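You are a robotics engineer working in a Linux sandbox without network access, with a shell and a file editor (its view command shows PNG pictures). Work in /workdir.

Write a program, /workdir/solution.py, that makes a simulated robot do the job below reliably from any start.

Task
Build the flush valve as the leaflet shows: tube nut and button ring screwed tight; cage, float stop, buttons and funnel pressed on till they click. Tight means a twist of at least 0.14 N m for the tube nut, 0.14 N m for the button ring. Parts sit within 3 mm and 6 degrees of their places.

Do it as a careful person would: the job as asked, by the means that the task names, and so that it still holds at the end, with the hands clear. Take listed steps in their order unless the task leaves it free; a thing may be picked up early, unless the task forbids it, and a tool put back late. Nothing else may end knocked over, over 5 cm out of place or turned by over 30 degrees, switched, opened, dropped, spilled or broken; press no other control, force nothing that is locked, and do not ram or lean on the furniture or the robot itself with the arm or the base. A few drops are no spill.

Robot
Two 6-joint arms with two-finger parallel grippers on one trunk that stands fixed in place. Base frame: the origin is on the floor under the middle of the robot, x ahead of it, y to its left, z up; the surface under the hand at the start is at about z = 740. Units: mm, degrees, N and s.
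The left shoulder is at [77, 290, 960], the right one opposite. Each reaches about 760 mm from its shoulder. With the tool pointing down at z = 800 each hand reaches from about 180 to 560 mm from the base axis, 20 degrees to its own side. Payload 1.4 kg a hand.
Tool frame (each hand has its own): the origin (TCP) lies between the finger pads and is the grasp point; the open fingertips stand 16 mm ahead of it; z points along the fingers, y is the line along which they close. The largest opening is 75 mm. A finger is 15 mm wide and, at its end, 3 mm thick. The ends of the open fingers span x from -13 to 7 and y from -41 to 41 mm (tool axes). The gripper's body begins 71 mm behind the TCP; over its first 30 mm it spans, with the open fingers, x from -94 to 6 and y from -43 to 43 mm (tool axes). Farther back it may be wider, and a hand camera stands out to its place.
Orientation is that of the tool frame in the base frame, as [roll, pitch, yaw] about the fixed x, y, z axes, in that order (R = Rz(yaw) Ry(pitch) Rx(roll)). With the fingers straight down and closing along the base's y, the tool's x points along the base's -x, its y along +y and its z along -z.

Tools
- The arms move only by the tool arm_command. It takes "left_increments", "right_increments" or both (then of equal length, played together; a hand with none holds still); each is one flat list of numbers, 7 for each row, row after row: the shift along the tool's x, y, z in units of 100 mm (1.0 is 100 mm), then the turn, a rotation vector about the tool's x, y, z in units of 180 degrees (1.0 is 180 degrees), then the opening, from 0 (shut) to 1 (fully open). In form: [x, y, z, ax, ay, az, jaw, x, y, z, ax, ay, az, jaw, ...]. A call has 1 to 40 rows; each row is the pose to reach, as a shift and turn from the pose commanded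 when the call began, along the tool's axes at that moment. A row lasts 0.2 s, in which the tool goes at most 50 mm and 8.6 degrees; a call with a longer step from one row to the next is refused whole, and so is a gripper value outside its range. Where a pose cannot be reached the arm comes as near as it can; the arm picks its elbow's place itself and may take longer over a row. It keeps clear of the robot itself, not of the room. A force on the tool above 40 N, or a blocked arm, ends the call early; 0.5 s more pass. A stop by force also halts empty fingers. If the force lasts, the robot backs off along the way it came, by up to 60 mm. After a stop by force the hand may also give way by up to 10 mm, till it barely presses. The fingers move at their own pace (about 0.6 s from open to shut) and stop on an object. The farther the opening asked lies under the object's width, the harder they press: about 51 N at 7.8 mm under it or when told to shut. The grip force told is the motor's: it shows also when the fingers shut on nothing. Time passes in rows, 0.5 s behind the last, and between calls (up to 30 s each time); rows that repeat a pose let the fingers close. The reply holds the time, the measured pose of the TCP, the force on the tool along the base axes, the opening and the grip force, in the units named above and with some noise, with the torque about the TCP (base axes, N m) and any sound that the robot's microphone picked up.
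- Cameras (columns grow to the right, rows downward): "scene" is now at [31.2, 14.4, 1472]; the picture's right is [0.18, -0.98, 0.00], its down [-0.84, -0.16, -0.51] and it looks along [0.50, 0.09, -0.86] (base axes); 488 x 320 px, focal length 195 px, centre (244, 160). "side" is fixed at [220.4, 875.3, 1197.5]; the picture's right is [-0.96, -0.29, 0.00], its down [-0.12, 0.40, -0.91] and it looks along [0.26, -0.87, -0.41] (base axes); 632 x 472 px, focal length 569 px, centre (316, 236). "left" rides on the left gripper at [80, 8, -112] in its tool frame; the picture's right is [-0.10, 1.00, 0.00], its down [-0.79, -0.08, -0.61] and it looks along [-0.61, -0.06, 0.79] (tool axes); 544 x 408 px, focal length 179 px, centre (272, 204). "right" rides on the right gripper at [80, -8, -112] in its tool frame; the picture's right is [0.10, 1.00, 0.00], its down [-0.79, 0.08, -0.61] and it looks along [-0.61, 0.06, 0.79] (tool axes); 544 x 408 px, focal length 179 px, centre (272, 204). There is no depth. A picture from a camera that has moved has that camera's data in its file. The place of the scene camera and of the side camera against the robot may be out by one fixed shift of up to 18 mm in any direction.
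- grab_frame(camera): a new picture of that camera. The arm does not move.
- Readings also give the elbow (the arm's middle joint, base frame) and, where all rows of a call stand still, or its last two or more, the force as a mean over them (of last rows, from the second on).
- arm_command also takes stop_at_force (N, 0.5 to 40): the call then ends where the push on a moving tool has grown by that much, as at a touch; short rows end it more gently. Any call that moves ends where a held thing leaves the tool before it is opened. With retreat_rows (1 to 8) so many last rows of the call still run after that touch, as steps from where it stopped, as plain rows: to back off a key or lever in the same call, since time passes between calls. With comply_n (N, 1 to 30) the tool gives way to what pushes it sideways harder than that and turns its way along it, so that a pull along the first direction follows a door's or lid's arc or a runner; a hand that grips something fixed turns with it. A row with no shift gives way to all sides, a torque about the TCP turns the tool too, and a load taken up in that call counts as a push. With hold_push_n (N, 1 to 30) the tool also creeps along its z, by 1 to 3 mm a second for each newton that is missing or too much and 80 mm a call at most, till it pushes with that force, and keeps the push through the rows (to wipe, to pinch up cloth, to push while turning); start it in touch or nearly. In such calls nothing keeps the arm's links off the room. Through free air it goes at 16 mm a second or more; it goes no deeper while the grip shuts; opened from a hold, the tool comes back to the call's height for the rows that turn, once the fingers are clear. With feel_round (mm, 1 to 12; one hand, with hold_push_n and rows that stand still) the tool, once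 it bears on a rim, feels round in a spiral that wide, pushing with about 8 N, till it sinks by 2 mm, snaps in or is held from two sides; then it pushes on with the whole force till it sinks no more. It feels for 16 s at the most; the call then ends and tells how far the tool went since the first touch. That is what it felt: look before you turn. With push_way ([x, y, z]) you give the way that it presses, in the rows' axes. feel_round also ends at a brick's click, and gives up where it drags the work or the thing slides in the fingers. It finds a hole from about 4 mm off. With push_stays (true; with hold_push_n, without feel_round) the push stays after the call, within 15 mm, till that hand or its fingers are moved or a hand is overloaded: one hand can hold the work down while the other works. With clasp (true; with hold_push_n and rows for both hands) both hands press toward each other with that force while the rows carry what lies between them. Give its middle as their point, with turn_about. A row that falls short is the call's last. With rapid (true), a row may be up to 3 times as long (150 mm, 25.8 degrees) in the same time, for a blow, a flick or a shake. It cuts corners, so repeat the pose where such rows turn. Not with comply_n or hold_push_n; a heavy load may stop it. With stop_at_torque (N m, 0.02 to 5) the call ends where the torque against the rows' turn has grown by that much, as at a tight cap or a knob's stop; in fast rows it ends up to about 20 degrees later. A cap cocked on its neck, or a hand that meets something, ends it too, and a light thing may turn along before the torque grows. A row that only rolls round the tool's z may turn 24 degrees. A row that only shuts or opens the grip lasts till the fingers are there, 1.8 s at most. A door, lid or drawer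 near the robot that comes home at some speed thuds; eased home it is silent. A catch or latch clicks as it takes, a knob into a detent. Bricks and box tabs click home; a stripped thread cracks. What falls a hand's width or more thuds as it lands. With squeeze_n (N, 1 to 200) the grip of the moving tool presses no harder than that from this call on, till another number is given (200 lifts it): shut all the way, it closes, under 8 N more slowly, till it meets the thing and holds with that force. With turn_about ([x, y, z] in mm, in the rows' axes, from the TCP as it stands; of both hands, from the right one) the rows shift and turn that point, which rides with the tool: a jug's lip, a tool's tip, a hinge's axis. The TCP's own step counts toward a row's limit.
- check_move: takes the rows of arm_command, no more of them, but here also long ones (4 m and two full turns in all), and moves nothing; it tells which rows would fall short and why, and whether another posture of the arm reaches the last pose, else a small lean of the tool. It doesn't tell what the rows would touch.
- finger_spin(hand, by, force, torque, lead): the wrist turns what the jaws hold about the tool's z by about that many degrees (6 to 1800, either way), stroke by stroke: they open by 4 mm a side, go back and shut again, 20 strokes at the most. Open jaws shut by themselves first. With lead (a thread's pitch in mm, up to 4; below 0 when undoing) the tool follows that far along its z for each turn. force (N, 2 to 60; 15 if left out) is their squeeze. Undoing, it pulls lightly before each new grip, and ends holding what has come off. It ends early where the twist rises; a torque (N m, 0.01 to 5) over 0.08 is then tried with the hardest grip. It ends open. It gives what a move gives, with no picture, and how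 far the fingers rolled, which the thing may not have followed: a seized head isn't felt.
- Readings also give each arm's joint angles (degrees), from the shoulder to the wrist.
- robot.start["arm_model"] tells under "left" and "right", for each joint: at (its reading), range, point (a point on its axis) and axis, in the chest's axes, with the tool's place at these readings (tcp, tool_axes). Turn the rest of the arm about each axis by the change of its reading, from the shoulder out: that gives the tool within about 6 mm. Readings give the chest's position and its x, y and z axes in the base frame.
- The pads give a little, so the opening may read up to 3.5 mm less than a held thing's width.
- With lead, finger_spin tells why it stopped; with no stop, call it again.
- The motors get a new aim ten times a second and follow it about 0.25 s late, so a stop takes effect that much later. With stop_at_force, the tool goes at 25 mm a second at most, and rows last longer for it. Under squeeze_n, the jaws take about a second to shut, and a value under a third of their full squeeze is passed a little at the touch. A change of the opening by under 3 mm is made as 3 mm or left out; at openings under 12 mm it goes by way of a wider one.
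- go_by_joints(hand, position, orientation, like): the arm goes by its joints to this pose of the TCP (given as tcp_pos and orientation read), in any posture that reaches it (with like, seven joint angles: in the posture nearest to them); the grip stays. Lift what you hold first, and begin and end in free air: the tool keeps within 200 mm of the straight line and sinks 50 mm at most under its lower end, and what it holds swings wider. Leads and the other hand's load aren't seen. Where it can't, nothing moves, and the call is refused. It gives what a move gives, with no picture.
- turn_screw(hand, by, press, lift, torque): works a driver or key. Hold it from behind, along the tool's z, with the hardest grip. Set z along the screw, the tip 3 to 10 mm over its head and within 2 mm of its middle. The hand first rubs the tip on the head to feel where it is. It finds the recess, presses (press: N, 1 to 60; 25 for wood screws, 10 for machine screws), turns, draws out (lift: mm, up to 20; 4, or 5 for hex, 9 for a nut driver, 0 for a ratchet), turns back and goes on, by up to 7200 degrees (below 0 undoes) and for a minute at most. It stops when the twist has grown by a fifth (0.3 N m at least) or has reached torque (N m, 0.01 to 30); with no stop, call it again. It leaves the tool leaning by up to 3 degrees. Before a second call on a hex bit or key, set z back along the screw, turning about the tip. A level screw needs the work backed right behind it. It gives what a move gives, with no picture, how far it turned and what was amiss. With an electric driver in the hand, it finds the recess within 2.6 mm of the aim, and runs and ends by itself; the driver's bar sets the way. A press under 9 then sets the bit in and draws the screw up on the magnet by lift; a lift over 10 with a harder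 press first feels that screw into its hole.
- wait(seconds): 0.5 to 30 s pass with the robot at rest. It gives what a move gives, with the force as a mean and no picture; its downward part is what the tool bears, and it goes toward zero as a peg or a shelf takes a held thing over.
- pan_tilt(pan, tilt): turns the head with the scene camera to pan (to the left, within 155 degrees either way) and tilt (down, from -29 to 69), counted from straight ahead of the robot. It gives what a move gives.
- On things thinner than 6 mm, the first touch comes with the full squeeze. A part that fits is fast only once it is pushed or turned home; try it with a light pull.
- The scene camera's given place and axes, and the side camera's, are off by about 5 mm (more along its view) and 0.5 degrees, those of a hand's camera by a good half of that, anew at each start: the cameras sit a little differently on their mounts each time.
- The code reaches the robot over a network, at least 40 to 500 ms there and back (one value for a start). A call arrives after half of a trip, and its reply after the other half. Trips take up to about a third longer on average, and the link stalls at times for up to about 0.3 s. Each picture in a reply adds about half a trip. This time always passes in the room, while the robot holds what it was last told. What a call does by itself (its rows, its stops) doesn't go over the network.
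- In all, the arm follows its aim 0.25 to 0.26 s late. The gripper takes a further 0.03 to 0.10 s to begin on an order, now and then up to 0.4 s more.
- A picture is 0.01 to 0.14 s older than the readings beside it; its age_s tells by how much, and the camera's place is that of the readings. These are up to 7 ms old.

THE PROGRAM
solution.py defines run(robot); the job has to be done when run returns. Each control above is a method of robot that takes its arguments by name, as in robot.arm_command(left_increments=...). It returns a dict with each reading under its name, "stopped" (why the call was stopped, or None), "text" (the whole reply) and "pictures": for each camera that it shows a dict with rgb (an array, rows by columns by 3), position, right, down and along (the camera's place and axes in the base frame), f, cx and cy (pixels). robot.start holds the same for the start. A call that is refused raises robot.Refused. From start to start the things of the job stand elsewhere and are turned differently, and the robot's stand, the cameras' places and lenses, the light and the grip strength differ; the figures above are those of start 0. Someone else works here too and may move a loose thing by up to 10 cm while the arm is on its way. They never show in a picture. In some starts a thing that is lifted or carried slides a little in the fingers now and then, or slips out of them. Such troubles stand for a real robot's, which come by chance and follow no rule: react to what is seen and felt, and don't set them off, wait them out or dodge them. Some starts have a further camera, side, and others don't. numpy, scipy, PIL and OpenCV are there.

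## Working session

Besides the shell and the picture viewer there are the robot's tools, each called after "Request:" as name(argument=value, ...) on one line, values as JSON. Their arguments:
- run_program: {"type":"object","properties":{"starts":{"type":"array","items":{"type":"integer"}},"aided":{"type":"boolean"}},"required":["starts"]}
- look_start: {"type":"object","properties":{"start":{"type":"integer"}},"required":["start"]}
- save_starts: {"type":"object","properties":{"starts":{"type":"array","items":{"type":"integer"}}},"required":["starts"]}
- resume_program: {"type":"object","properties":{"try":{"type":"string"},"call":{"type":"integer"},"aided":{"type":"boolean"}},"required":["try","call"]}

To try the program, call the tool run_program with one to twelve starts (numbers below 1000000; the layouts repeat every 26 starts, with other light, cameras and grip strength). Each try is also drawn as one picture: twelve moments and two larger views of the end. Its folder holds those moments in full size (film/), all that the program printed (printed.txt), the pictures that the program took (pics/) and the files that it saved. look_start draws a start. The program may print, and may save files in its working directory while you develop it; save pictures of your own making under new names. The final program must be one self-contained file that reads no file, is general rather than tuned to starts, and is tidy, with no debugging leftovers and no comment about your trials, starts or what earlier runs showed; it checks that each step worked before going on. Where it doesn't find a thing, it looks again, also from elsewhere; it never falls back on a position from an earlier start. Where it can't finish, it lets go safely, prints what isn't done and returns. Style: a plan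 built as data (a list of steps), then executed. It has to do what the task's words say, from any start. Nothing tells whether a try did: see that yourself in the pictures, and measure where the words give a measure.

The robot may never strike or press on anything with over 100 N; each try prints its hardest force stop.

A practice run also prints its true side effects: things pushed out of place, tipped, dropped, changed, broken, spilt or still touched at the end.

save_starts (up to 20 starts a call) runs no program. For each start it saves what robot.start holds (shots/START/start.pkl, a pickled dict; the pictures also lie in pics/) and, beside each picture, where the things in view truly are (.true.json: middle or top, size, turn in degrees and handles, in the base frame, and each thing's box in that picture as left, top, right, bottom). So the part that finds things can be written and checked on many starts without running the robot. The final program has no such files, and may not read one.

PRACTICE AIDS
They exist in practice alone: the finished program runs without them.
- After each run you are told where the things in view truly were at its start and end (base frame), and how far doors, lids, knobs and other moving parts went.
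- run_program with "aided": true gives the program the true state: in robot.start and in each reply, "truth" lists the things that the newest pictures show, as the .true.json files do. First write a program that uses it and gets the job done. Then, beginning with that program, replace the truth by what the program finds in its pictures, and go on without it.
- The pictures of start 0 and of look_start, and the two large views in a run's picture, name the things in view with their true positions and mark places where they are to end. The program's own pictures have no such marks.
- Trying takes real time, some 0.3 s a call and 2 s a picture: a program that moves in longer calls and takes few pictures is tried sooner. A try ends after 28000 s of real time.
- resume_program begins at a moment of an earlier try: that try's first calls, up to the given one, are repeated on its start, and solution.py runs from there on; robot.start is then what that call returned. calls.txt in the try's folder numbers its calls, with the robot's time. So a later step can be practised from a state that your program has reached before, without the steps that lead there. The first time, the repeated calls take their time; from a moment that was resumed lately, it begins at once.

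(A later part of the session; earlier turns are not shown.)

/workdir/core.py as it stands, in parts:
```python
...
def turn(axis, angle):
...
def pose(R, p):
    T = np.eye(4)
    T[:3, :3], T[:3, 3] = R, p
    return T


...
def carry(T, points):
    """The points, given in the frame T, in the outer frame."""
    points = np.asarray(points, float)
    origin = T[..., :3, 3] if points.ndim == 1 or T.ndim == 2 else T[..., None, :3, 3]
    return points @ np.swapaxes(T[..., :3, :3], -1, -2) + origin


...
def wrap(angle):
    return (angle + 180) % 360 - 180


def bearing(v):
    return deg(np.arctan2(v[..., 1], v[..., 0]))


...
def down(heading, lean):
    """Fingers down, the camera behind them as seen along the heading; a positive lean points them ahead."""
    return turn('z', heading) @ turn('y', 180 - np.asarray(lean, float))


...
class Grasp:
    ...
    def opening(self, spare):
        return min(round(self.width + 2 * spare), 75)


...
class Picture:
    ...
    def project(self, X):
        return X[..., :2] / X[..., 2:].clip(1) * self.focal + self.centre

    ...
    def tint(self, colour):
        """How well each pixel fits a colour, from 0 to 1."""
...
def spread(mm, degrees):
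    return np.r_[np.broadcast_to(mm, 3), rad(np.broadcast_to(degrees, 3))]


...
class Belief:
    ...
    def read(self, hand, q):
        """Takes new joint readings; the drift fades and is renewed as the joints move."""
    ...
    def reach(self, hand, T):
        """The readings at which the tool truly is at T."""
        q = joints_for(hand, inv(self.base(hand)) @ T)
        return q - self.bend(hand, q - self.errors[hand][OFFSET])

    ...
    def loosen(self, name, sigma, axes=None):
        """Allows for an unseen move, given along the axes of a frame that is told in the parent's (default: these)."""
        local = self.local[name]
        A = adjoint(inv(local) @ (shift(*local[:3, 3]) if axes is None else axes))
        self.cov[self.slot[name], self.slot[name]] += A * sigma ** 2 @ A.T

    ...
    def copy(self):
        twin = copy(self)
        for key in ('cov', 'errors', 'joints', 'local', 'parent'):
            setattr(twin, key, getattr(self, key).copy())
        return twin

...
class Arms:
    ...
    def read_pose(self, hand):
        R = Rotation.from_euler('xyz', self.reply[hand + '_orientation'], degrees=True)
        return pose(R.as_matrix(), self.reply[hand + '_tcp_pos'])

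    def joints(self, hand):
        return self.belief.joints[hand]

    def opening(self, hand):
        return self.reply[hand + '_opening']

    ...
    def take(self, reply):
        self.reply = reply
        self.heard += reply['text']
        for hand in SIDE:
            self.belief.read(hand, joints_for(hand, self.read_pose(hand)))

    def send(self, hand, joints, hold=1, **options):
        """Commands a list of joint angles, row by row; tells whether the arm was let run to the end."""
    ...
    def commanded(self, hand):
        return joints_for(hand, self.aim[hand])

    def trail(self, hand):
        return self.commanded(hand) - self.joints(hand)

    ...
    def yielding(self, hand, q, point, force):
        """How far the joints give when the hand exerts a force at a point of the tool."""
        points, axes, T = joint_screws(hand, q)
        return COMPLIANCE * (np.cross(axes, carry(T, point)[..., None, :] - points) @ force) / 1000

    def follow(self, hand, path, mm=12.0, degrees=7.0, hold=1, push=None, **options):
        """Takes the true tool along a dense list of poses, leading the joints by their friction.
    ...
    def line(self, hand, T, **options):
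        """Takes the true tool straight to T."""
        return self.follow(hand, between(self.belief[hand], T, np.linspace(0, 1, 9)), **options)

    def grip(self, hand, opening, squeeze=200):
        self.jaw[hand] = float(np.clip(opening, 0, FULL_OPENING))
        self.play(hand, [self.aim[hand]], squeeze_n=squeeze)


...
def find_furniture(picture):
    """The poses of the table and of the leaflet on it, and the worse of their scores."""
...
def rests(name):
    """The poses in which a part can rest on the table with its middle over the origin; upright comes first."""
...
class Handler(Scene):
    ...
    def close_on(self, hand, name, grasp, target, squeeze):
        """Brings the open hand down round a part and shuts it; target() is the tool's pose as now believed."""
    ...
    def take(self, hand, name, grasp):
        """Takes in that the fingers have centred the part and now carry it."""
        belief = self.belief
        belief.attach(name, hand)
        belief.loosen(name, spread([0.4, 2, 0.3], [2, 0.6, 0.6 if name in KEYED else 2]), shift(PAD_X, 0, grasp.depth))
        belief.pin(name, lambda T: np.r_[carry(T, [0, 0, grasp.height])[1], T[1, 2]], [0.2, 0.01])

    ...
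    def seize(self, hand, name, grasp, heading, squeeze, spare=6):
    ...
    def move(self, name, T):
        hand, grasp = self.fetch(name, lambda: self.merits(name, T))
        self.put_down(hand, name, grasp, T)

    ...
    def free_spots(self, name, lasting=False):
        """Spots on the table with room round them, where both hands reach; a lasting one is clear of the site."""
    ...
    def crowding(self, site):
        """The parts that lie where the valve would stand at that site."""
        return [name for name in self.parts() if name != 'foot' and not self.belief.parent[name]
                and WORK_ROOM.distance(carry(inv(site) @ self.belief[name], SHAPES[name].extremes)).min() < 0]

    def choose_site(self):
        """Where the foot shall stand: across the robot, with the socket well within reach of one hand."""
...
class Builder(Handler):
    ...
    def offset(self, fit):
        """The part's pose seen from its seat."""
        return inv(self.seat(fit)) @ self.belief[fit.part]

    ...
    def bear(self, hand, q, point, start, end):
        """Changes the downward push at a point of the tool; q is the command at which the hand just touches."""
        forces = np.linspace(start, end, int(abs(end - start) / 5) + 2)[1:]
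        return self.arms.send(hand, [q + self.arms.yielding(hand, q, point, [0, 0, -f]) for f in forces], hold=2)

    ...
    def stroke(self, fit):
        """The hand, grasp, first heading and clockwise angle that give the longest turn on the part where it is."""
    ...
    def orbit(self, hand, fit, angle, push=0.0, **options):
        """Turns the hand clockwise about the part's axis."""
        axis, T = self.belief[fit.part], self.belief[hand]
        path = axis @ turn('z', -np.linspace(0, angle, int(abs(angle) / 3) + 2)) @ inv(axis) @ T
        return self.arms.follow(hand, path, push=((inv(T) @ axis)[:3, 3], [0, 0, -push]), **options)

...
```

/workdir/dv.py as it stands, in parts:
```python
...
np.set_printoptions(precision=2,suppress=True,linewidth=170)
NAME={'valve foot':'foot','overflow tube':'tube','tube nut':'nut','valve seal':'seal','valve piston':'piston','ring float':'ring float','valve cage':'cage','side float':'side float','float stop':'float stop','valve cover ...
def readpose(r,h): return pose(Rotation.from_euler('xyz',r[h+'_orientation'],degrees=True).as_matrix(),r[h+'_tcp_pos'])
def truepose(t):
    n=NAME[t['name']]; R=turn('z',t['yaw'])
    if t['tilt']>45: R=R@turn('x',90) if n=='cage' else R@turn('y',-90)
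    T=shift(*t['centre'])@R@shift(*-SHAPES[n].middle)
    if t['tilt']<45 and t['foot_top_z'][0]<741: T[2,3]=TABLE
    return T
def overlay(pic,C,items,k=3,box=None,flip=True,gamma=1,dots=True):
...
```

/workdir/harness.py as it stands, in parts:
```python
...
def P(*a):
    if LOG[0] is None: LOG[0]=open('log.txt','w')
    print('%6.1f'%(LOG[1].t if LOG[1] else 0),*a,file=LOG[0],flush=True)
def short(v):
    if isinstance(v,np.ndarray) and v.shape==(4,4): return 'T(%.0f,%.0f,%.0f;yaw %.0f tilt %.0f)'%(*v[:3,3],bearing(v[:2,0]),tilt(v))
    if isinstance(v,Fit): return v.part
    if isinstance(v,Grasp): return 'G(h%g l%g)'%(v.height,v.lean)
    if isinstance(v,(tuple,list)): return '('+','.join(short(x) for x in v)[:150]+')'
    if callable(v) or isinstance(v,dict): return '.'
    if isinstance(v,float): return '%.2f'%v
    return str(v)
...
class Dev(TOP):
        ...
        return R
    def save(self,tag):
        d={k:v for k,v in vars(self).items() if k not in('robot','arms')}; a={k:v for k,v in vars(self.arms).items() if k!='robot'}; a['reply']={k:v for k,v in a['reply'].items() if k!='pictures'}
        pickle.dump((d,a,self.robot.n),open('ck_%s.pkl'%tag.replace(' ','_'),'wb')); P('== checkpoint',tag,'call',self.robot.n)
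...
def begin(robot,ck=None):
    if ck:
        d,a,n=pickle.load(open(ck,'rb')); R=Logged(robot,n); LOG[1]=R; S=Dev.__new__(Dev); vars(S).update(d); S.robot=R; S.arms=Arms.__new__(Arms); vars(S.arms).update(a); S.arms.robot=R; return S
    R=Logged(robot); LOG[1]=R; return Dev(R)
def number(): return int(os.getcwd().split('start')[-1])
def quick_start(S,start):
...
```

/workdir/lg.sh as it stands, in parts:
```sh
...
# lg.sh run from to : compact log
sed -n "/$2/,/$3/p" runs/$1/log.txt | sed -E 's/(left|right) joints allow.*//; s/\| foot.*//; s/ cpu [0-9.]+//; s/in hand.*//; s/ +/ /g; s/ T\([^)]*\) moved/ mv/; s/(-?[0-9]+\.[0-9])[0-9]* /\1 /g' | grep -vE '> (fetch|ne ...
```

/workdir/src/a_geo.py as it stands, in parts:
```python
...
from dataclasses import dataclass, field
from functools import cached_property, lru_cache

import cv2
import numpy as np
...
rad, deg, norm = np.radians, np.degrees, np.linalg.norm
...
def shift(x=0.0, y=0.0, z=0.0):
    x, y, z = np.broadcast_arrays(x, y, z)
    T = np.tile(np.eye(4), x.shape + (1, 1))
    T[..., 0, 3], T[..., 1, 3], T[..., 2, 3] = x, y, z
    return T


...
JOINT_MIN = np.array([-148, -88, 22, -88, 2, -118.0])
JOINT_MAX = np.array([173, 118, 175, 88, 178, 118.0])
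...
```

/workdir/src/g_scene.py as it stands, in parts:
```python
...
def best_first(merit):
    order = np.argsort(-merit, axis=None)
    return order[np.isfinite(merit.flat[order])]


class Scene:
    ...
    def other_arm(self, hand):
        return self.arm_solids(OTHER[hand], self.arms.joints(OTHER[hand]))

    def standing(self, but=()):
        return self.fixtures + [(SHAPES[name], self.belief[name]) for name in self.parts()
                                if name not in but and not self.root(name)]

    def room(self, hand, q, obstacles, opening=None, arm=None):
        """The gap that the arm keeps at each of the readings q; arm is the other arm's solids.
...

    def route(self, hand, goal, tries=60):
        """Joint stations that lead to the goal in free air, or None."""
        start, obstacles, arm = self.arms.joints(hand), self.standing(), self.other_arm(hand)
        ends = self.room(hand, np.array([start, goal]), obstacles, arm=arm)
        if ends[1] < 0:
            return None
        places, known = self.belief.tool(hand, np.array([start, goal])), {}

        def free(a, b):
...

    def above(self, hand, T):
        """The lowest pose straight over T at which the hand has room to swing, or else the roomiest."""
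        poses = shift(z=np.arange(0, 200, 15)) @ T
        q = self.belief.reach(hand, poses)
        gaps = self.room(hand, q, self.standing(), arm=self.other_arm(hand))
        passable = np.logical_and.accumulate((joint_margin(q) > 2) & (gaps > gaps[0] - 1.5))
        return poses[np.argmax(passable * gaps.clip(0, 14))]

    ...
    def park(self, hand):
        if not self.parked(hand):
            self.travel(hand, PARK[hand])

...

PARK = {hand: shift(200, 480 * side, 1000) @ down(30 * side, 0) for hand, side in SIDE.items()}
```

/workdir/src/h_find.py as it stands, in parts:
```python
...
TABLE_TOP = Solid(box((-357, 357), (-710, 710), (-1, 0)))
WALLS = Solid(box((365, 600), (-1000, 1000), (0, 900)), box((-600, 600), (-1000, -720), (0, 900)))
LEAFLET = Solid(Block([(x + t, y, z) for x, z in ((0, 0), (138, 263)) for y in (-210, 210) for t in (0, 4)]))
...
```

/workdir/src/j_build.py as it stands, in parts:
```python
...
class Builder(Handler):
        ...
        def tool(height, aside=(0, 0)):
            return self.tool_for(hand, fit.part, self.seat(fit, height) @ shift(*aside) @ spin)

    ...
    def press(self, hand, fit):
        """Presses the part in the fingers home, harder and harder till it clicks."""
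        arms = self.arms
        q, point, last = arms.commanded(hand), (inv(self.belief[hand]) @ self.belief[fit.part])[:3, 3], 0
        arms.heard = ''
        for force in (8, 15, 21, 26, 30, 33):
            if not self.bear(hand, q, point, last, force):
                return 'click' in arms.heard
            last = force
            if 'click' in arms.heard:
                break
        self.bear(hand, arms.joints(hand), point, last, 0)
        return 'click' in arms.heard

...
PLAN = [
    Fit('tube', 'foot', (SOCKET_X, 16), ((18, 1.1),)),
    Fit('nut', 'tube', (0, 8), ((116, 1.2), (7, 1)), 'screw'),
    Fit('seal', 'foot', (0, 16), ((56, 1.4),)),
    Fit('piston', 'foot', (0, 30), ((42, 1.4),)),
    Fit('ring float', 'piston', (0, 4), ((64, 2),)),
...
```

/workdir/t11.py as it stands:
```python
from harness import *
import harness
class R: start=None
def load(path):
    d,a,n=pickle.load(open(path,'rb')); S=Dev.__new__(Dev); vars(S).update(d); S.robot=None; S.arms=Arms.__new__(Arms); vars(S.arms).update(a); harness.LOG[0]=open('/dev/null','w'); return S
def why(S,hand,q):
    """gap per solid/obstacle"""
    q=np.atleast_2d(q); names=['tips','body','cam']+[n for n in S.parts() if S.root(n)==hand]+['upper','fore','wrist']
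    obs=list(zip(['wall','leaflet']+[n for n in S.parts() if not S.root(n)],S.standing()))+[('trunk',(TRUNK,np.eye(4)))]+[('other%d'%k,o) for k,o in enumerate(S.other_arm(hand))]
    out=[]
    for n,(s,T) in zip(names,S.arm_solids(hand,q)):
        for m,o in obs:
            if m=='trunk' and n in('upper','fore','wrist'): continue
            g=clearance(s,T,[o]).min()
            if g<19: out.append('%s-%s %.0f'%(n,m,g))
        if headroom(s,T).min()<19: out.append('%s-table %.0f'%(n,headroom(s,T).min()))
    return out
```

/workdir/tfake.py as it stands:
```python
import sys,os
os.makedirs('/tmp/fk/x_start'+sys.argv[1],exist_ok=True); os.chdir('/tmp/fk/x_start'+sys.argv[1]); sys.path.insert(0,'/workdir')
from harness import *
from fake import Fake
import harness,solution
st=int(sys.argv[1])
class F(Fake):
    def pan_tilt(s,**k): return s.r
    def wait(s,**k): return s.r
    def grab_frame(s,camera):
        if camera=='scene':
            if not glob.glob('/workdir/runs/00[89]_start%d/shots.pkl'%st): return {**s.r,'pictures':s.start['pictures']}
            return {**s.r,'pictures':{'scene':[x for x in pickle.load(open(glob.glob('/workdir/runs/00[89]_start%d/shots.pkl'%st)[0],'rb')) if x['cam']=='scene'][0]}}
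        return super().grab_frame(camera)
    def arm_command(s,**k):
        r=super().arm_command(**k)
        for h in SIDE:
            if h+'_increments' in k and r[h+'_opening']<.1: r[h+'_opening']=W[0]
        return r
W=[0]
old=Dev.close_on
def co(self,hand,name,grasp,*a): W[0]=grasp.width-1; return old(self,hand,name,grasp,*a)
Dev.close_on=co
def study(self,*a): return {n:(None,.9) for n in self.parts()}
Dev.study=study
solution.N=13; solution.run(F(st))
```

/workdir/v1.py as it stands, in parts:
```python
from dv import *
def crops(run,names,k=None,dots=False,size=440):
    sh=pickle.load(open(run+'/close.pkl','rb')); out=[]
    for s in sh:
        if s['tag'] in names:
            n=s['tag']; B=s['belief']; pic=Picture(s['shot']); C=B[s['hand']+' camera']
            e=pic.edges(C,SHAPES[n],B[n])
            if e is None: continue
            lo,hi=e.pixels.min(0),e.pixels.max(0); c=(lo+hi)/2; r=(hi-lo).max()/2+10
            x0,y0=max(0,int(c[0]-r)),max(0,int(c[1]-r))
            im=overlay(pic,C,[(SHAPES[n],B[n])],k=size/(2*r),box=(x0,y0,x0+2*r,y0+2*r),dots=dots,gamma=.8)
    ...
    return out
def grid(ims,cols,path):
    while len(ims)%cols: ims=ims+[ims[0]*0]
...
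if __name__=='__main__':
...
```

```bash
cd /workdir && python3 - <<'E'
p='src/g_scene.py'; s=open(p).read()
a=s.index('    def route(self'); b=s.index('    def above(self')
s=s[:a]+'''    def route(self, hand, goal):
        """Joint stations that lead to the goal in free air, or None; it climbs from both ends till they can be joined."""
        belief, obstacles, arm = self.belief, self.standing(), self.other_arm(hand)
        ends = np.array([self.arms.joints(hand), goal])
        gaps, places, known = self.room(hand, ends, obstacles, arm=arm), belief.tool(hand, ends)[:, :3, 3], {}

        def free(a, b, margin):
            key = a.tobytes() + b.tobytes(), margin
            if key not in known:
                q = np.linspace(a, b, int(abs(b - a).max() / 2.5) + 3)
                away = norm(belief.tool(hand, q)[:, None, :3, 3] - places, axis=2)
                wanted = np.minimum(margin, (gaps - 1.5 + margin / 150 * away).min(1))
                known[key] = (self.room(hand, q, obstacles, arm=arm) >= wanted).all()
            return known[key]

        def climb(q, margin, jitter):
            chain = [q]
            for rise in (30, 50, 60, 70):
                T = belief.tool(hand, chain[-1])
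                steps = np.r_[[belief.reach(hand, shift(z=rise) @ T)], chain[-1] + self.random.normal(0, jitter, (40, 6))]
                steps = steps.clip(JOINT_MIN + 3, JOINT_MAX - 3)
                gain = (belief.tool(hand, steps)[:, 2, 3] - T[2, 3]).clip(None, rise)
                merit = gain + 2 * self.room(hand, steps, obstacles, arm=arm) - norm(steps - chain[-1], axis=1) / 4
                chain += list(islice((q for q in steps[best_first(merit)[:6]] if free(chain[-1], q, margin)), 1))
            return chain

        if gaps[1] < 0:
            return None
        if free(*ends, 18):
            return [goal]
        for margin, jitter in ((18, 4), (18, 8), (18, 14), (14, 20), (12, 8), (12, 14), (10, 25), (10, 25)):
            out, back = (climb(q, margin, jitter) for q in ends)
            for i, j in sorted(np.ndindex(len(out), len(back)), key=sum):
                if free(out[i], back[j], margin):
                    way = out[:i + 1] + back[j::-1]
                    for k in range(len(way) - 2, 0, -1):
                        if free(way[k - 1], way[k + 1], margin):
                            del way[k]
                    return way[1:]
        return None

'''+s[b:]
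open(p,'w').write(s)
p='src/a_geo.py'; s=open(p).read()
s=s.replace("from functools import cached_property, lru_cache\n","from functools import cached_property, lru_cache\nfrom itertools import islice\n")
open(p,'w').write(s)
p='src/j_build.py'; s=open(p).read()
s=s.replace("'click' in arms.heard","'snap' in arms.heard")
open(p,'w').write(s)
p='harness.py'; s=open(p).read()
s=s.replace("    def save(self,tag):","""    def route(self,hand,goal):
        t=time.process_time(); r=super().route(hand,goal)
        if r is None: P('NOROUTE',hand,'start',why(self,hand,self.arms.joints(hand)),'goal',goal.round(),why(self,hand,goal))
        elif time.process_time()-t>2: P('slow route %.1f'%(time.process_time()-t),len(r))
        return r
    def save(self,tag):""")
t=open('t11.py').read(); s+=t[t.index('def why'):]
open('t11.py','w').write(t[:t.index('def why')])
open(p,'w').write(s)
E
cp solution.py exp_screw.py
cat > solution.py <<'E'
import sys; sys.path.insert(0,'/workdir')
from harness import *
N=13
def run(robot):
    S=begin(robot); B=S.belief
    try:
        quick_start(S,number())
        hand,S.site=S.choose_site()
        for n in S.crowding(S.site):
            S.move(n,shift(*S.free_spots(n,True)[0])@rests(n)[0])
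        S.move('foot',S.site); S.save('foot')
        for fit in PLAN[:N]:
            S.focus=fit; S.fit(fit); S.save(fit.part)
    except Exception: S.save('fail'); P(traceback.format_exc()); print(traceback.format_exc()[-200:])
E
sed -i "s/solution.N=13; solution.run(F(st))/Dev.press=lambda *a: True\nsolution.N=13; solution.run(F(st))/" tfake.py
./fk.sh 0 1 2 4 6 8 12 13 | cut -c1-400; grep -h -E 'NOROUTE|slow' /tmp/fk/x_start{0,1,2,4,6,8,12,13}/log.txt | cut -c1-250
```

```text
== 0 (left,T(370,45,740;yaw 90 tilt 0)) cpu  |seal  r0 |foot  l10 |tube r20 |nut r0T l-30 |seal r0T l-10 |piston l5 |ring float r35 |cage l110T r60 < watch False cpu 0.0 |side float l0 < watch False cpu 0.3 |float stop l10 |cover core.Trouble: no grasp brings the cover nearer to its place 
== 1 (right,T(340,-45,740;yaw -90 tilt 0)) c |ring float l0 |foot  r-5 |tube r10 |nut r-30 |seal r-15 |piston l25 |ring float r10 |cage l-50 < watch False cpu 0.0 |side float l-15 |float stop r5 |cover r-5 |button ring r0 |small button r-90T l65 |large button r15 |funnel r10 
== 2  core.Trouble: no free way for the right hand 
== 4 (left,T(355,75,740;yaw 90 tilt 0)) cpu  |piston  l25 |foot  l5 |tube r25 |nut r0T l-30 |seal l-15 |piston r0 core.Trouble: no free way for the left hand 
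== 6 (left,T(325,30,740;yaw 90 tilt 0)) cpu  |large button r-10 |foot  l0 |tube r15 |nut l-30 |seal l-15 |piston l25 |ring float l10 |cage l120T r55 < watch False cpu 0.0 |side float l0 < watch False cpu 0.6 |float stop l10 |cover r10 |button ring r0 |small button r70 |large button l30 |funnel l20 
== 8 (left,T(310,45,740;yaw 90 tilt 0)) cpu  |seal  l0 |foot  r10 |tube r15 |nut r0T l-25 |seal l-15 |piston l5 |ring float l5 < watch False cpu 0.2 |cage l120T r65 < watch False cpu 0.0 |side float l0 < watch False cpu 0.5 |float stop l10 |cover l10 |button ring r0 |small button r-75T r60 |large button l20 core.Trouble: no free way for the right hand 
== 12  core.Trouble: no free way for the right hand 
== 13  core.Trouble: no free way for the right hand 
 231.2 slow route 2.7 5
 300.0 slow route 2.2 2
 405.6 slow route 5.0 3
 324.8 slow route 3.0 4
 494.4 slow route 3.6 4
  18.4 NOROUTE right start [] goal [-48.  -0. 100.  80.  91. -18.] ['body-wall -14', 'fore-wall 9', 'wrist-wall 11']
  77.6 slow route 2.2 2
 206.0 NOROUTE left start [] goal [ 68.  20. 139. -51. 142.  15.] ['cam-trunk 15']
  47.4 slow route 2.4 3
 481.6 NOROUTE right start [] goal [ 76.   7. 124. -14. 118.  15.] ['cam-trunk 16']
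  18.6 NOROUTE right start [] goal [-48.  -0. 100.  80.  91. -18.] ['tips-wall -19', 'body-wall -64', 'cam-wall 16', 'fore-wall -40', 'wrist-wall -39']
  16.8 NOROUTE right start [] goal [-48.  -0. 100.  80.  91. -18.] ['body-wall -19', 'fore-wall 4', 'wrist-wall 6']
```

```bash
cd /workdir && python3 - <<'E'
from harness import *
from v1 import grid
ims=[]
for st in (12,13,5,28):
    sh=[x for x in pickle.load(open(glob.glob('/workdir/runs/00[89]_start%d/shots.pkl'%st)[0],'rb')) if x['cam']=='scene'][0]
    pic=Picture(sh); table,leaf,sc=find_furniture(pic); print(st,short(table),short(leaf),sc)
    im=overlay(pic,pic.stated,[(TABLE_TOP,table)],k=1.6,flip=False)
    for y in (-720,-820,-920):
        for z in (0,-740):
            p=pic.project(carry(inv(pic.stated)@table,[[-300,y,z],[400,y,z]]))*1.6
            cv2.line(im,tuple(p[0].astype(int).tolist()),tuple(p[1].astype(int).tolist()),(0,255,255) if z else (255,255,0),1)
    ims.append(im)
grid(ims,2,'v/a.png')
E
```

```text
12 T(556,208,740;yaw 0 tilt 0) T(643,247,740;yaw -0 tilt 0) (np.float32(0.803311), np.float32(1.2081894))
13 T(596,164,740;yaw 0 tilt 0) T(694,274,740;yaw 4 tilt 0) (np.float32(0.8498592), np.float32(1.0529355))
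5 T(664,52,740;yaw 0 tilt 0) T(782,50,740;yaw 0 tilt 0) (np.float32(0.93950534), np.float64(1.0372002446563264))
28 T(608,76,740;yaw 0 tilt 0) T(677,141,740;yaw 4 tilt 0) (np.float32(0.88166785), np.float32(0.71548086))
```

View /workdir/v/a.png

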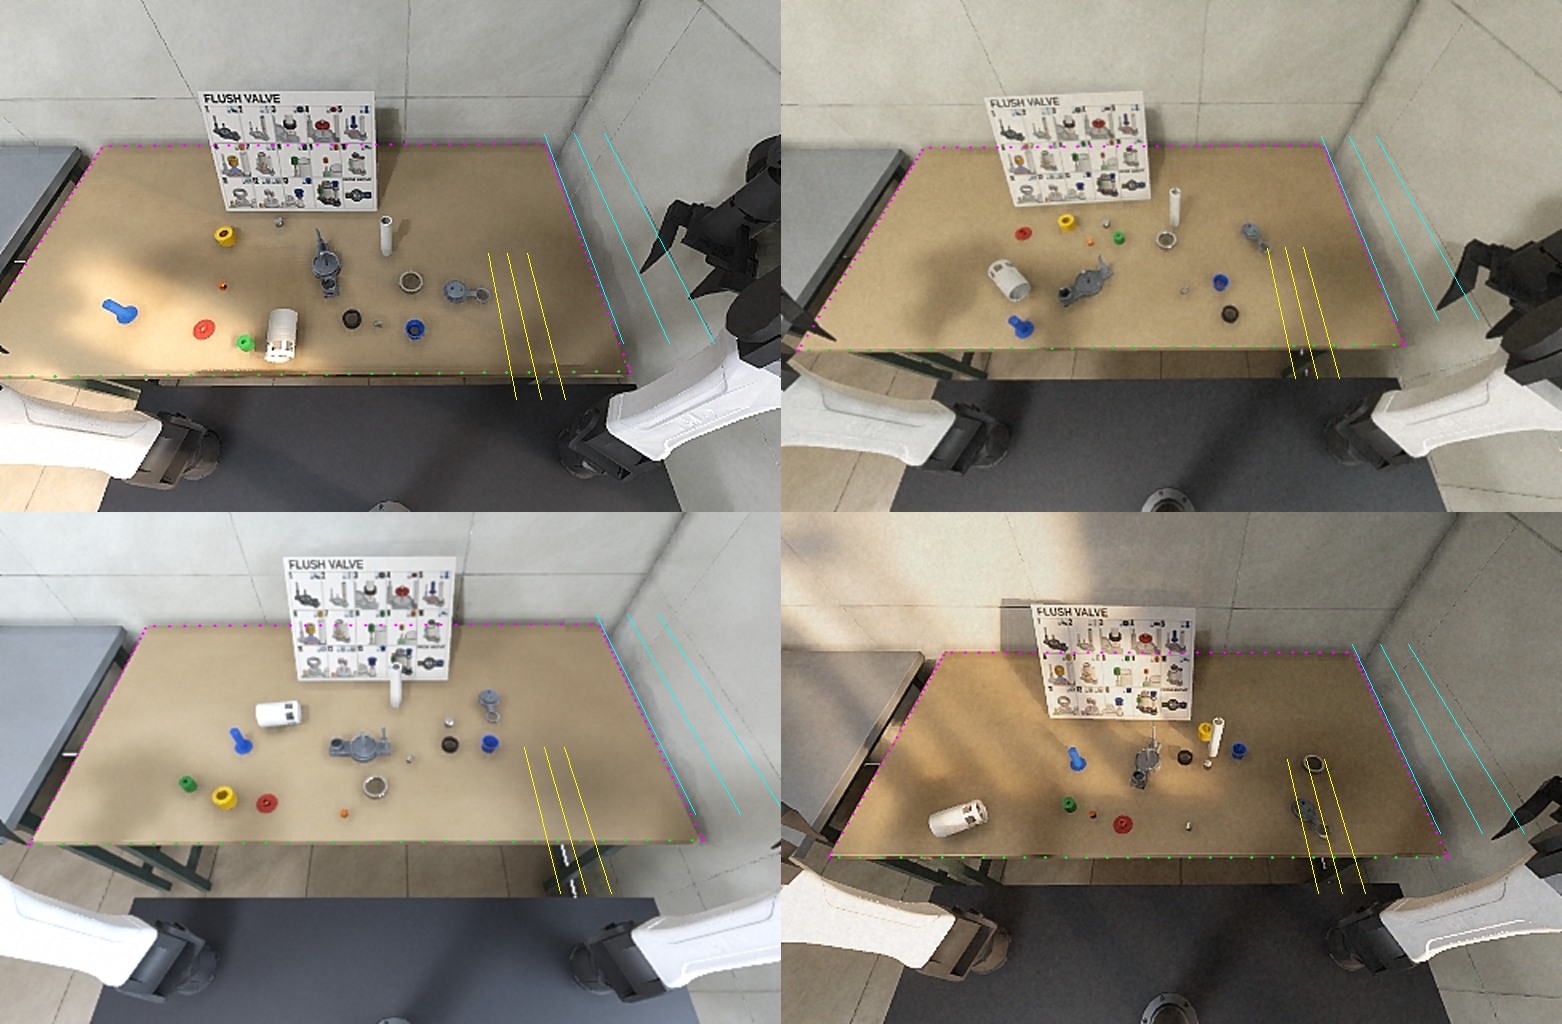

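```bash
cd /workdir && cp solution.py exp_all.py && python3 - <<'E'
p='src/h_find.py'; s=open(p).read()
s=s.replace("(-1000, -720)","(-1100, -810)")
open(p,'w').write(s)
p='src/g_scene.py'; s=open(p).read()
s=s.replace("shift(200, 480 * side, 1000) @ down(30 * side, 0)","shift(200, 450 * side, 1000) @ down(20 * side, 0)")
open(p,'w').write(s)
E
cat > solution.py <<'E'
import sys; sys.path.insert(0,'/workdir')
from harness import *
def screw(S,fit):
    A,B=S.arms,S.belief; hand,grasp,first,span=S.stroke(fit); w=0
    S.seize(hand,fit.part,grasp,first,20,4)
    def look(tag=''):
        B.loosen('foot',spread([1.5,1.5,.02],[.02,.02,2])); B.loosen(fit.part,spread([.02,.02,.7],.02)); y=bearing(B['foot'][:2,0])
        for c in [OTHER[hand]]*w+[hand]: S.look(c,('foot',spread([8,8,.1],[.02,.02,25])))
        t=S.robot.truth; P('TRUE',tag,[(t[n]['centre'],t[n]['yaw']) for n in ('foot',fit.part) if n in t],'rel',wrap(t[fit.part]['yaw']-t['foot']['yaw']),'z %.1f'%S.offset(fit)[2,3],'hand %.1f'%bearing(B[hand][:2,1]))
        return wrap(bearing(B['foot'][:2,0])-y)
    F=20
    for k in range(5):
        look('gripped')
        axis,T=shift(*B[fit.part][:3,3]),B[hand]; q=A.commanded(hand); pt=(inv(T)@axis)[:3,3]
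        S.bear(hand,q,pt,0,F)
        def go(angles,**o):
            qa=q+B.reach(hand,axis@turn('z',-np.array(angles))@inv(axis)@T)-B.reach(hand,T)
            ok=A.send(hand,qa+A.yielding(hand,qa,pt,[0,0,-F]),**o); return ok,-wrap(bearing(B[hand][:2,1])-bearing(T[:2,1]))
        ok,done=go(np.arange(4,span+1,4.),hold=0,stop_at_torque=.12)
        turned=look('turned')
        if not ok or abs(turned)>20:
            S.save('snug'); A.grip(hand,0,200)
            for a in np.arange(3,31,3)+done:
                go([a],hold=2); L=[A.load(hand)]
                for _ in range(3): A.take(S.robot.wait(seconds=.5)); L.append(A.load(hand))
                L=np.array(L); P('TIGHT',L.mean(0),L[:,5].std().round(2)); look('tight')
            break
        A.send(hand,[A.joints(hand)+A.yielding(hand,A.joints(hand),pt,[0,0,-3])])
        A.grip(hand,grasp.opening(4))
        assert S.orbit(hand,fit,-done)
        R=B[hand][:3,:3]; R=(grasp.tool(first))[:3,:3]; R=B[fit.part][:3,:3]@R
        S.close_on(hand,fit.part,grasp,lambda:pose(R,carry(B[fit.part],[0,0,grasp.height])-R@[PAD_X,0,grasp.depth]),20)
def run(robot):
    S=begin(robot,'/workdir/runs/016_start24/ck_fail.pkl'); B=S.belief; A=S.arms
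    try:
        A.grip('right',70); 
        B.put('foot',None,truepose(dict(name='valve foot',centre=[269,-81,790],yaw=-95,tilt=0,foot_top_z=[740,840])),spread([2,2,.1],[.1,.1,2]))
        B.put('nut','foot',shift(SOCKET_X,0,26),spread([.1,.1,1],.1))
        S.look('left'); S.look('right')
        A.line('right',B['right']@shift(-25,0,-15)); S.look('right'); S.park('right'); S.park('left')
        screw(S,PLAN[1]); S.save('tight')
    except Exception: S.save('fail'); P(traceback.format_exc()); print(traceback.format_exc()[-200:])
E
```

```text
(no output)
```

Request:
resume_program(try="016_start24", call=318, aided=true)

```text
start 24: the program ran to its end; ended at 571 s after 13 calls; force stops 0; side effects: valve tube is still touched; picture: runs/017_start24/film.png
truly, at the start (base frame, mm): valve foot middle [460.0, 34.0, 790.0], turned 83.0 degrees; valve seal middle [354.0, -2.0, 747.0], turned 45.0 degrees; valve piston middle [257.0, 457.0, 774.0], turned -146.0 degrees; ring float middle [532.0, 188.0, 755.0], turned -92.0 degrees; overflow tube middle [544.0, -76.0, 807.0], turned -115.0 degrees; side float middle [472.0, 286.0, 754.0], turned 115.0 degrees; valve cover middle [494.0, -355.0, 755.0], turned -48.0 degrees; tube nut middle [345.0, 128.0, 747.0], turned -126.0 degrees; valve cage middle [377.0, 256.0, 768.0], turned -134.0 degrees; float stop middle [459.0, 378.0, 748.0], turned 166.0 degrees; button ring middle [333.0, -154.0, 747.0], turned 53.0 degrees; large flush button middle [443.0, 168.0, 749.0], turned -139.0 degrees; small flush button middle [362.0, -235.0, 747.0], turned 129.0 degrees; overflow funnel middle [431.0, -215.0, 753.0], turned -64.0 degrees; leaflet middle [760.0, 157.0, 873.0], turned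 -94.0 degrees
truly, at the end (base frame, mm): valve foot middle [256.0, -71.0, 790.0], turned -93.0 degrees; valve seal middle [350.0, -316.0, 747.0], turned 1.0 degrees; valve piston middle [257.0, 457.0, 774.0], turned -146.0 degrees; ring float middle [532.0, 188.0, 755.0], turned -92.0 degrees; overflow tube middle [254.0, -127.0, 823.0], turned -156.0 degrees; side float middle [472.0, 286.0, 754.0], turned 115.0 degrees; valve cover middle [494.0, -355.0, 755.0], turned -48.0 degrees; tube nut middle [253.0, -126.0, 773.0], turned 34.0 degrees; valve cage middle [377.0, 256.0, 768.0], turned -134.0 degrees; float stop middle [459.0, 378.0, 748.0], turned 166.0 degrees; button ring middle [351.0, 405.0, 747.0], turned -9.0 degrees; large flush button middle [443.0, 168.0, 749.0], turned -139.0 degrees; small flush button middle [362.0, -235.0, 747.0], turned 129.0 degrees; overflow funnel middle [431.0, -215.0, 753.0], turned -64.0 degrees
                                         ~^^^^^^^^^^^^^
  File "/workdir/core.py", line 1463, in seize
    raise Trouble('the %s is not where it was' % name)
core.Trouble: the nut is not where it was
```

```bash
cd /workdir && grep -E 'TRUE|stop_at|heard|Error|Trouble|checkp|TIGHT|stroke' runs/017_start24/log.txt | sed -E 's/ +/ /g; s/\.0\b//g' | cut -c1-250
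```

```text
 562.2 > stroke nut
 562.2 < stroke (right,G(h9.5 l-35),120.00,120) cpu 0.7
 569.8 == checkpoint fail call 331
 raise Trouble('the %s is not where it was' % name)
core.Trouble: the nut is not where it was
```

```bash
cd /workdir && python3 - <<'E'
s=open('solution.py').read()
a=s.index("        A.grip('right',70)"); b=s.index("        screw(S,PLAN[1])")
s=s[:a]+"""        S.belief=A.belief=B=pickle.load(open('/workdir/runs/016_start24/ov/0296.pkl','rb'))['before']; S.robot.n=296
        A.take(S.robot.wait(seconds=.5)); A.aim['right']=A.read_pose('right'); A.jaw['right']=50
        B.put('nut','foot',shift(SOCKET_X,0,26.5),spread([.1,.1,1],.1))
        S.look('right')
"""+s[b:]
s=s.replace("""    S.seize(hand,fit.part,grasp,first,20,4)
""","""    hand,grasp,span='right',Grasp(9.5,41.8,9,-25),120
    A.line(hand,shift(z=3)@B[hand]); S.orbit(hand,fit,-120); R=down(bearing(B[hand][:2,1])-90,-25)[:3,:3]; P(short(B[hand]),R,B[hand][:3,:3])
    target=lambda:pose(R,carry(B[fit.part],[0,0,grasp.height])-R@[PAD_X-1,0,grasp.depth])
    S.look(hand); S.close_on(hand,fit.part,grasp,target,20)
""").replace("hand,grasp,first,span=S.stroke(fit); w=0","w=0")
a=s.index("        R=B[hand][:3,:3]; R="); b=s.index("def run")
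s=s[:a]+"        S.look(hand); S.close_on(hand,fit.part,grasp,target,20)\n"+s[b:]
open('solution.py','w').write(s)
E
grep -E '#29[0-9]' runs/016_start24/log.txt | cut -c1-120; ls runs/016_start24/ov | tail -12 | tr '\n' ' '
```

```text
 495.4   look l #290 foot:47 tube:92 nuut:62 riat:95 cpu 0.4
 495.4   look r #292 foot:73 tube:69 nuut:69 coer:66 fuel:87 cpu 0.4
 499.7     #293 arm r rows 2  296.7 -122.1 779.5 F 1 1 3 M 0.06 0.11 0.04 jaw 41.6 16  
 500.9     #294 arm r rows 1 {'squeeze_n': 200} 292.8 -126.3 775.4 F 0 1 1 M 0.10 0.02 0.05 jaw 49.5 0  
 500.9   look l #296 foot:76 tube:98 nuut:73 riat:96 cpu 0.2
 500.9   look r #297 foot:71 tube:64 nuut:84 coer:59 fuel:85 cpu 0.4
 507.9     #298 arm r rows 19  303.2 -113.5 778.0 F -0 0 1 M -0.03 0.05 -0.02 jaw 49.5 0  
 509.4     #299 arm r rows 3  292.9 -114.0 783.3 F 1 1 -1 M 0.00 0.02 -0.01 jaw 49.5 0  
0285.pkl 0286.pkl 0290.pkl 0292.pkl 0296.pkl 0297.pkl 0302.pkl 0303.pkl 0307.pkl 0309.pkl 0313.pkl 0315.pkl 
```

```bash
cd /workdir && python3 - <<'E'
s=open('solution.py').read()
s=s.replace("""    A.line(hand,shift(z=3)@B[hand]); S.orbit(hand,fit,-120); R=down(bearing(B[hand][:2,1])-90,-25)[:3,:3]; P(short(B[hand]),R,B[hand][:3,:3])
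    target=lambda:pose(R,carry(B[fit.part],[0,0,grasp.height])-R@[PAD_X-1,0,grasp.depth])
""","""    first=bearing(B[hand][:2,1])-90+120
    target=lambda a=0.:shift(*B[fit.part][:3,3])@grasp.tool(first-a)@shift(1)
    P(short(B[hand]),short(target(120.))); A.line(hand,target(120.)); A.follow(hand,target(np.linspace(120,0,41)))
""")
s=s.replace("A.send(hand,[A.joints(hand)+A.yielding(hand,A.joints(hand),pt,[0,0,-3])])","S.bear(hand,A.joints(hand),pt,F,0)")
s=s.replace("assert S.orbit(hand,fit,-done)","A.follow(hand,target(np.linspace(done,0,41)))")
open('solution.py','w').write(s)
E
```

```text
(no output)
```

Request:
resume_program(try="016_start24", call=296, aided=true)

```text
start 24: the program ran to its end; ended at 519 s after 13 calls; force stops 0; side effects: none; picture: runs/018_start24/film.png
truly, at the start (base frame, mm): valve foot middle [460.0, 34.0, 790.0], turned 83.0 degrees; valve seal middle [354.0, -2.0, 747.0], turned 45.0 degrees; valve piston middle [257.0, 457.0, 774.0], turned -146.0 degrees; ring float middle [532.0, 188.0, 755.0], turned -92.0 degrees; overflow tube middle [544.0, -76.0, 807.0], turned -115.0 degrees; side float middle [472.0, 286.0, 754.0], turned 115.0 degrees; valve cover middle [494.0, -355.0, 755.0], turned -48.0 degrees; tube nut middle [345.0, 128.0, 747.0], turned -126.0 degrees; valve cage middle [377.0, 256.0, 768.0], turned -134.0 degrees; float stop middle [459.0, 378.0, 748.0], turned 166.0 degrees; button ring middle [333.0, -154.0, 747.0], turned 53.0 degrees; large flush button middle [443.0, 168.0, 749.0], turned -139.0 degrees; small flush button middle [362.0, -235.0, 747.0], turned 129.0 degrees; overflow funnel middle [431.0, -215.0, 753.0], turned -64.0 degrees; leaflet middle [760.0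, 157.0, 873.0], turned -94.0 degrees
truly, at the end (base frame, mm): valve foot middle [299.0, -64.0, 790.0], turned -94.0 degrees; valve seal middle [350.0, -316.0, 747.0], turned 1.0 degrees; valve piston middle [257.0, 457.0, 774.0], turned -146.0 degrees; ring float middle [532.0, 188.0, 755.0], turned -92.0 degrees; overflow tube middle [295.0, -119.0, 823.0], turned -143.0 degrees; side float middle [472.0, 286.0, 754.0], turned 115.0 degrees; valve cover middle [494.0, -355.0, 755.0], turned -48.0 degrees; tube nut middle [295.0, -119.0, 774.0], turned 141.0 degrees; valve cage middle [377.0, 256.0, 768.0], turned -134.0 degrees; float stop middle [459.0, 378.0, 748.0], turned 166.0 degrees; button ring middle [351.0, 405.0, 747.0], turned -9.0 degrees; large flush button middle [443.0, 168.0, 749.0], turned -139.0 degrees; small flush button middle [362.0, -235.0, 747.0], turned 129.0 degrees; overflow funnel middle [431.0, -215.0, 753.0], turned -64.0 degrees
     ~^^^^^^^^^^^^^
  File "/workdir/core.py", line 1430, in close_on
    raise Trouble('the %s hand does not get round the %s' % (hand, name))
core.Trouble: the right hand does not get round the nut
```

```bash
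cd /workdir && grep -E 'TRUE|stop_at|heard|Error|Trouble|checkp|TIGHT|stroke' runs/018_start24/log.txt | sed -E 's/ +/ /g; s/\.0\b//g' | cut -c1-250
```

```text
 518.1 == checkpoint fail call 309
 raise Trouble('the %s hand does not get round the %s' % (hand, name))
core.Trouble: the right hand does not get round the nut
```

```bash
cd /workdir && head -30 runs/018_start24/log.txt | sed -E 's/ +/ /g; s/\| foot.*//' | cut -c1-200
```

```text
 503.5 #297 wai r rows 0 {'seconds': 0.5} 292.9 -126.4 775.1 F -0 0 1 M 0.14 -0.01 0.02 jaw 49.5 0 
 503.5 look r #299 foot:65 tube:55 nuut:78 coer:64 fuel:86 cpu 0.2
 503.5 nut T(295,-118,767;yaw -94 tilt 0) moved [-0.4 -0.2 -0.5] seat off [-0.23 0.23 2.68] tilt [-0.1 0.1] 
 503.5 T(292,-127,776;yaw 94 tilt 165) T(295,-123,784;yaw 95 tilt 155)
 506.5 #300 arm r rows 4 295.6 -127.1 780.4 F 1 0 -1 M -0.07 0.02 0.00 jaw 49.5 0 
 511.4 #301 arm r rows 20 295.9 -115.9 782.0 F -1 -2 -0 M 0.06 0.02 -0.04 jaw 49.5 0 
 511.4 look r #302 foot:77 tube:76 nuut:90 seal:93 coer:34 smon:73 fuel:90 cpu 0.3
 511.4 nut T(295,-118,766;yaw -94 tilt 0) moved [ 0.2 -0.3 -0.1] seat off [-0.26 0.21 2.82] tilt [-0.1 0.1] 
 511.4 > close_on right nut G(h9.5 l-25) . 20
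 513.5 #303 arm r rows 2 294.9 -115.8 781.8 F 1 -1 -2 M -0.02 -0.10 0.04 jaw 49.5 0 
 513.5 look r #305 foot:73 tube:74 nuut:94 seal:92 smon:75 fuel:91 cpu 0.2
 513.5 nut T(295,-119,766;yaw -94 tilt 0) moved [ 0.1 -0.1 0. ] seat off [-0.27 0.21 2.9 ] tilt [-0.1 0.1] 
 516.0 #306 arm r rows 2 295.4 -114.5 780.8 F 2 1 -0 M -0.05 0.06 0.02 jaw 49.5 0 
 516.0 look r #307 foot:75 tube:77 nuut:93 seal:91 cage:36 laon:100 smon:77 fuel:91 cpu 0.2
 516.0 nut T(295,-119,766;yaw -94 tilt 0) moved [ 0. -0. -0.] seat off [-0.26 0.19 2.87] tilt [-0.1 0.1] 
 518.1 #308 arm r rows 2 294.2 -116.9 780.8 F 2 2 -1 M 0.02 0.00 0.03 jaw 49.5 0 
 518.1 look r #309 foot:74 tube:36 nuut:88 seal:92 smon:73 fuel:92 cpu 0.2
 518.1 nut T(295,-119,766;yaw -94 tilt 0) moved [ 0. -0. -0.] seat off [-0.26 0.19 2.83] tilt [-0. 0.1] 
 518.1 == checkpoint fail call 309
 518.1 Traceback (most recent call last):
 File "solution.py", line 43, in run
 screw(S,PLAN[1]); S.save('tight')
 ~~~~~^^^^^^^^^^^
 File "solution.py", line 9, in screw
 S.look(hand); S.close_on(hand,fit.part,grasp,target,20)
 ~~~~~~~~~~^^^^^^^^^^^^^^^^^^^^^^^^^^^^^^^
 File "/workdir/harness.py", line 39, in g
 t=time.process_time(); P('>',n,*map(short,a)); r=f(self,*a,**k)
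 ~^^^^^^^^^^^^^
 File "/workdir/core.py", line 1430, in close_on
```

```bash
cd /workdir && python3 - <<'E'
from t11 import *
S=load('runs/018_start24/ck_fail.pkl'); B=S.belief; A=S.arms; hand='right'
grasp=Grasp(9.5,41.8,9,-25)
T=shift(*B['nut'][:3,3])@grasp.tool(124)@shift(1)
print(B[hand][:3,3],T[:3,3],short(B[hand]),short(T)); print(A.joints(hand),B.reach(hand,T),A.trail(hand),A.lag[hand]); print(B.errors[hand]); print(why(S,hand,A.joints(hand)))
E
```

```text
[ 297.68 -117.94  778.45] [ 292.57 -114.77  783.64] T(298,-118,778;yaw -145 tilt 154) T(293,-115,784;yaw -56 tilt 155)
[37.11 53.32 84.13 68.35 89.33  3.71] [ 58.79  34.23 117.4   38.84 112.38 -61.35] [ 0.02 -1.44  0.83 -0.37 -0.5  -0.46] [[-0.23 -0.35 -0.53 -0.11 -0.19 -0.22]
 [ 0.14  0.49  0.12  0.39  0.16  0.16]]
[-0.1   0.39  0.32  0.09 -0.43 -1.88  0.1   0.06  0.03 -0.01  0.    0.05  0.    0.11 -0.04  0.78  0.25 -0.    3.09  0.87 -0.25  0.   -0.01 -0.  ]
['tips-foot 5', 'tips-tube 11', 'tips-nut 3', 'body-foot -0', 'body-tube 2', 'body-nut 9', 'cam-tube 8']
```

```bash
cd /workdir && sed -n '/> fit piston/,$p' runs/014_start24/log.txt | head -24 | sed -E 's/ +/ /g; s/\| foot.*//' | cut -c1-260; python3 - <<'E'
from t11 import *
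S=load('runs/014_start24/ck_fail.pkl'); B=S.belief; A=S.arms; hand='left'
print(short(B[hand]),A.joints(hand),A.trail(hand),A.lag[hand]); print(B.errors[hand]); print(why(S,hand,A.joints(hand)))
E
```

```text
 798.8 > fit piston
 798.8 > fetch piston .
 798.8 > next_move piston .
 798.8 < next_move (left,G(h50 l0),-105.00,None) cpu 0.2
 798.8 > pick left piston G(h50 l0) -105.00
 798.8 > seize left piston G(h50 l0) -105.00 35
 798.8 > travel left T(256,459,838;yaw -71 tilt 180)
 809.6 #468 arm l rows 33 [246.4, 474.5, 847.5] F [0.1, -0.5, -1.3] M [-0.02, -0.06, 0.0] jaw 34.1 0.1 
 809.6 look l #470 pion:87 bung:83 cpu 0.1
 809.6 piston T(256,457,740;yaw -146 tilt 0) moved [ 0. -0. 0.] 
 812.5 #471 arm l rows 4 [246.1, 472.6, 836.5] F [-1.8, -1.9, 0.8] M [0.05, 0.09, 0.01] jaw 34.1 0.1 
 812.5 > close_on left piston G(h50 l0) . 35
 814.4 #472 arm l rows 5 [247.2, 475.6, 807.2] F [0.4, -0.8, 0.5] M [0.02, 0.09, 0.02] jaw 34.1 0.1 
 814.4 look l #474 pion:91 bung:79 cpu 0.1
 814.4 piston T(256,457,740;yaw -146 tilt 0) moved [ 0. -0. 0.] 
 817.0 #475 arm l rows 3 [244.0, 472.6, 804.5] F [0.0, -0.4, 0.0] M [-0.01, 0.0, 0.03] jaw 34.1 0.2 
 817.0 look l #477 pion:91 bung:77 cpu 0.1
 817.0 piston T(256,457,740;yaw -146 tilt 0) moved [ 0. -0. -0.] 
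 819.7 #478 arm l rows 3 [244.6, 472.3, 804.8] F [-3.7, -3.4, 0.4] M [-0.02, -0.07, -0.01] jaw 34.1 0.0 
 819.7 look l #480 pion:86 bung:78 cpu 0.1
 819.7 piston T(256,457,740;yaw -146 tilt 0) moved [-0. 0. -0.] 
 819.7 == checkpoint fail call 480
 819.7 Traceback (most recent call last):
 File "solution.py", line 44, in run
T(251,460,805;yaw -70 tilt 180) [-50.13  11.71 134.84  30.23  92.11  63.45] [ 1.12  2.84  0.24 -2.62 -0.73  0.14] [[ 0.27  0.05  0.16 -0.37 -0.46 -0.3 ]
 [ 0.14  0.89  0.19 -0.44  0.04  0.16]]
[-0.44 -0.48  0.15  3.12 -1.84 -4.12 -0.04 -0.15 -0.03  0.03 -0.03 -0.21  0.    0.21  0.04 -0.04  0.23 -0.   13.37  1.76 -0.72 -0.    0.    0.  ]
['tips-piston 2', 'body-piston 10']
```

```bash
cd /workdir && python3 - <<'E'
from harness import *
from v1 import grid
print(glob.glob('runs/00[89]_*/shots.pkl'))
sh=pickle.load(open('runs/009_start28/shots.pkl','rb'))
for x in sh: print(x['cam'],x.get('tag'),np.round(x['position']),[k for k in x if k not in ('rgb','position','right','down','along','f','cx','cy')] if x is sh[1] else '')
ims=[]
for st,k in ((28,3),(12,10),(17,5)):
    x=pickle.load(open('runs/009_start%d/shots.pkl'%st,'rb'))[k]; pic=Picture(x)
    ims+=[x['rgb'][::-1,::-1,::-1].copy(),cv2.cvtColor((pic.oddness*255).astype(np.uint8)[::-1,::-1],cv2.COLOR_GRAY2BGR),(np.dstack([pic.tint(c) for c in ('grey','white','black')])*255).astype(np.uint8)[::-1,::-1].copy()]
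grid(ims,3,'v/a.png')
E
```

```text
['runs/008_start8/shots.pkl', 'runs/009_start23/shots.pkl', 'runs/008_start10/shots.pkl', 'runs/009_start13/shots.pkl', 'runs/009_start24/shots.pkl', 'runs/008_start0/shots.pkl', 'runs/008_start3/shots.pkl', 'runs/009_start5/shots.pkl', 'runs/009_start19/shots.pkl', 'runs/009_start28/shots.pkl', 'runs/009_start17/shots.pkl', 'runs/009_start6/shots.pkl', 'runs/009_start14/shots.pkl', 'runs/009_start12/shots.pkl']
scene park [  34.    0. 1474.] 
left survey [ 210.  431. 1043.] ['age_s', 'tag', 'cam', 'read', 'truth']
left survey [ 328.  427. 1008.] 
left survey [ 226.  303. 1049.] 
left jaw [ 226.  303. 1049.] 
left jaw [ 226.  303. 1049.] 
left survey [ 361.  310. 1008.] 
left survey [ 324.   91. 1009.] 
left survey [ 237.  106. 1051.] 
right survey [ 209. -432. 1044.] 
right survey [ 328. -427. 1009.] 
right survey [ 224. -303. 1052.] 
right jaw [ 224. -303. 1052.] 
right jaw [ 224. -303. 1052.] 
right survey [ 366. -307. 1008.] 
right survey [ 324.  -90. 1008.] 
right survey [ 236. -106. 1049.] 
```

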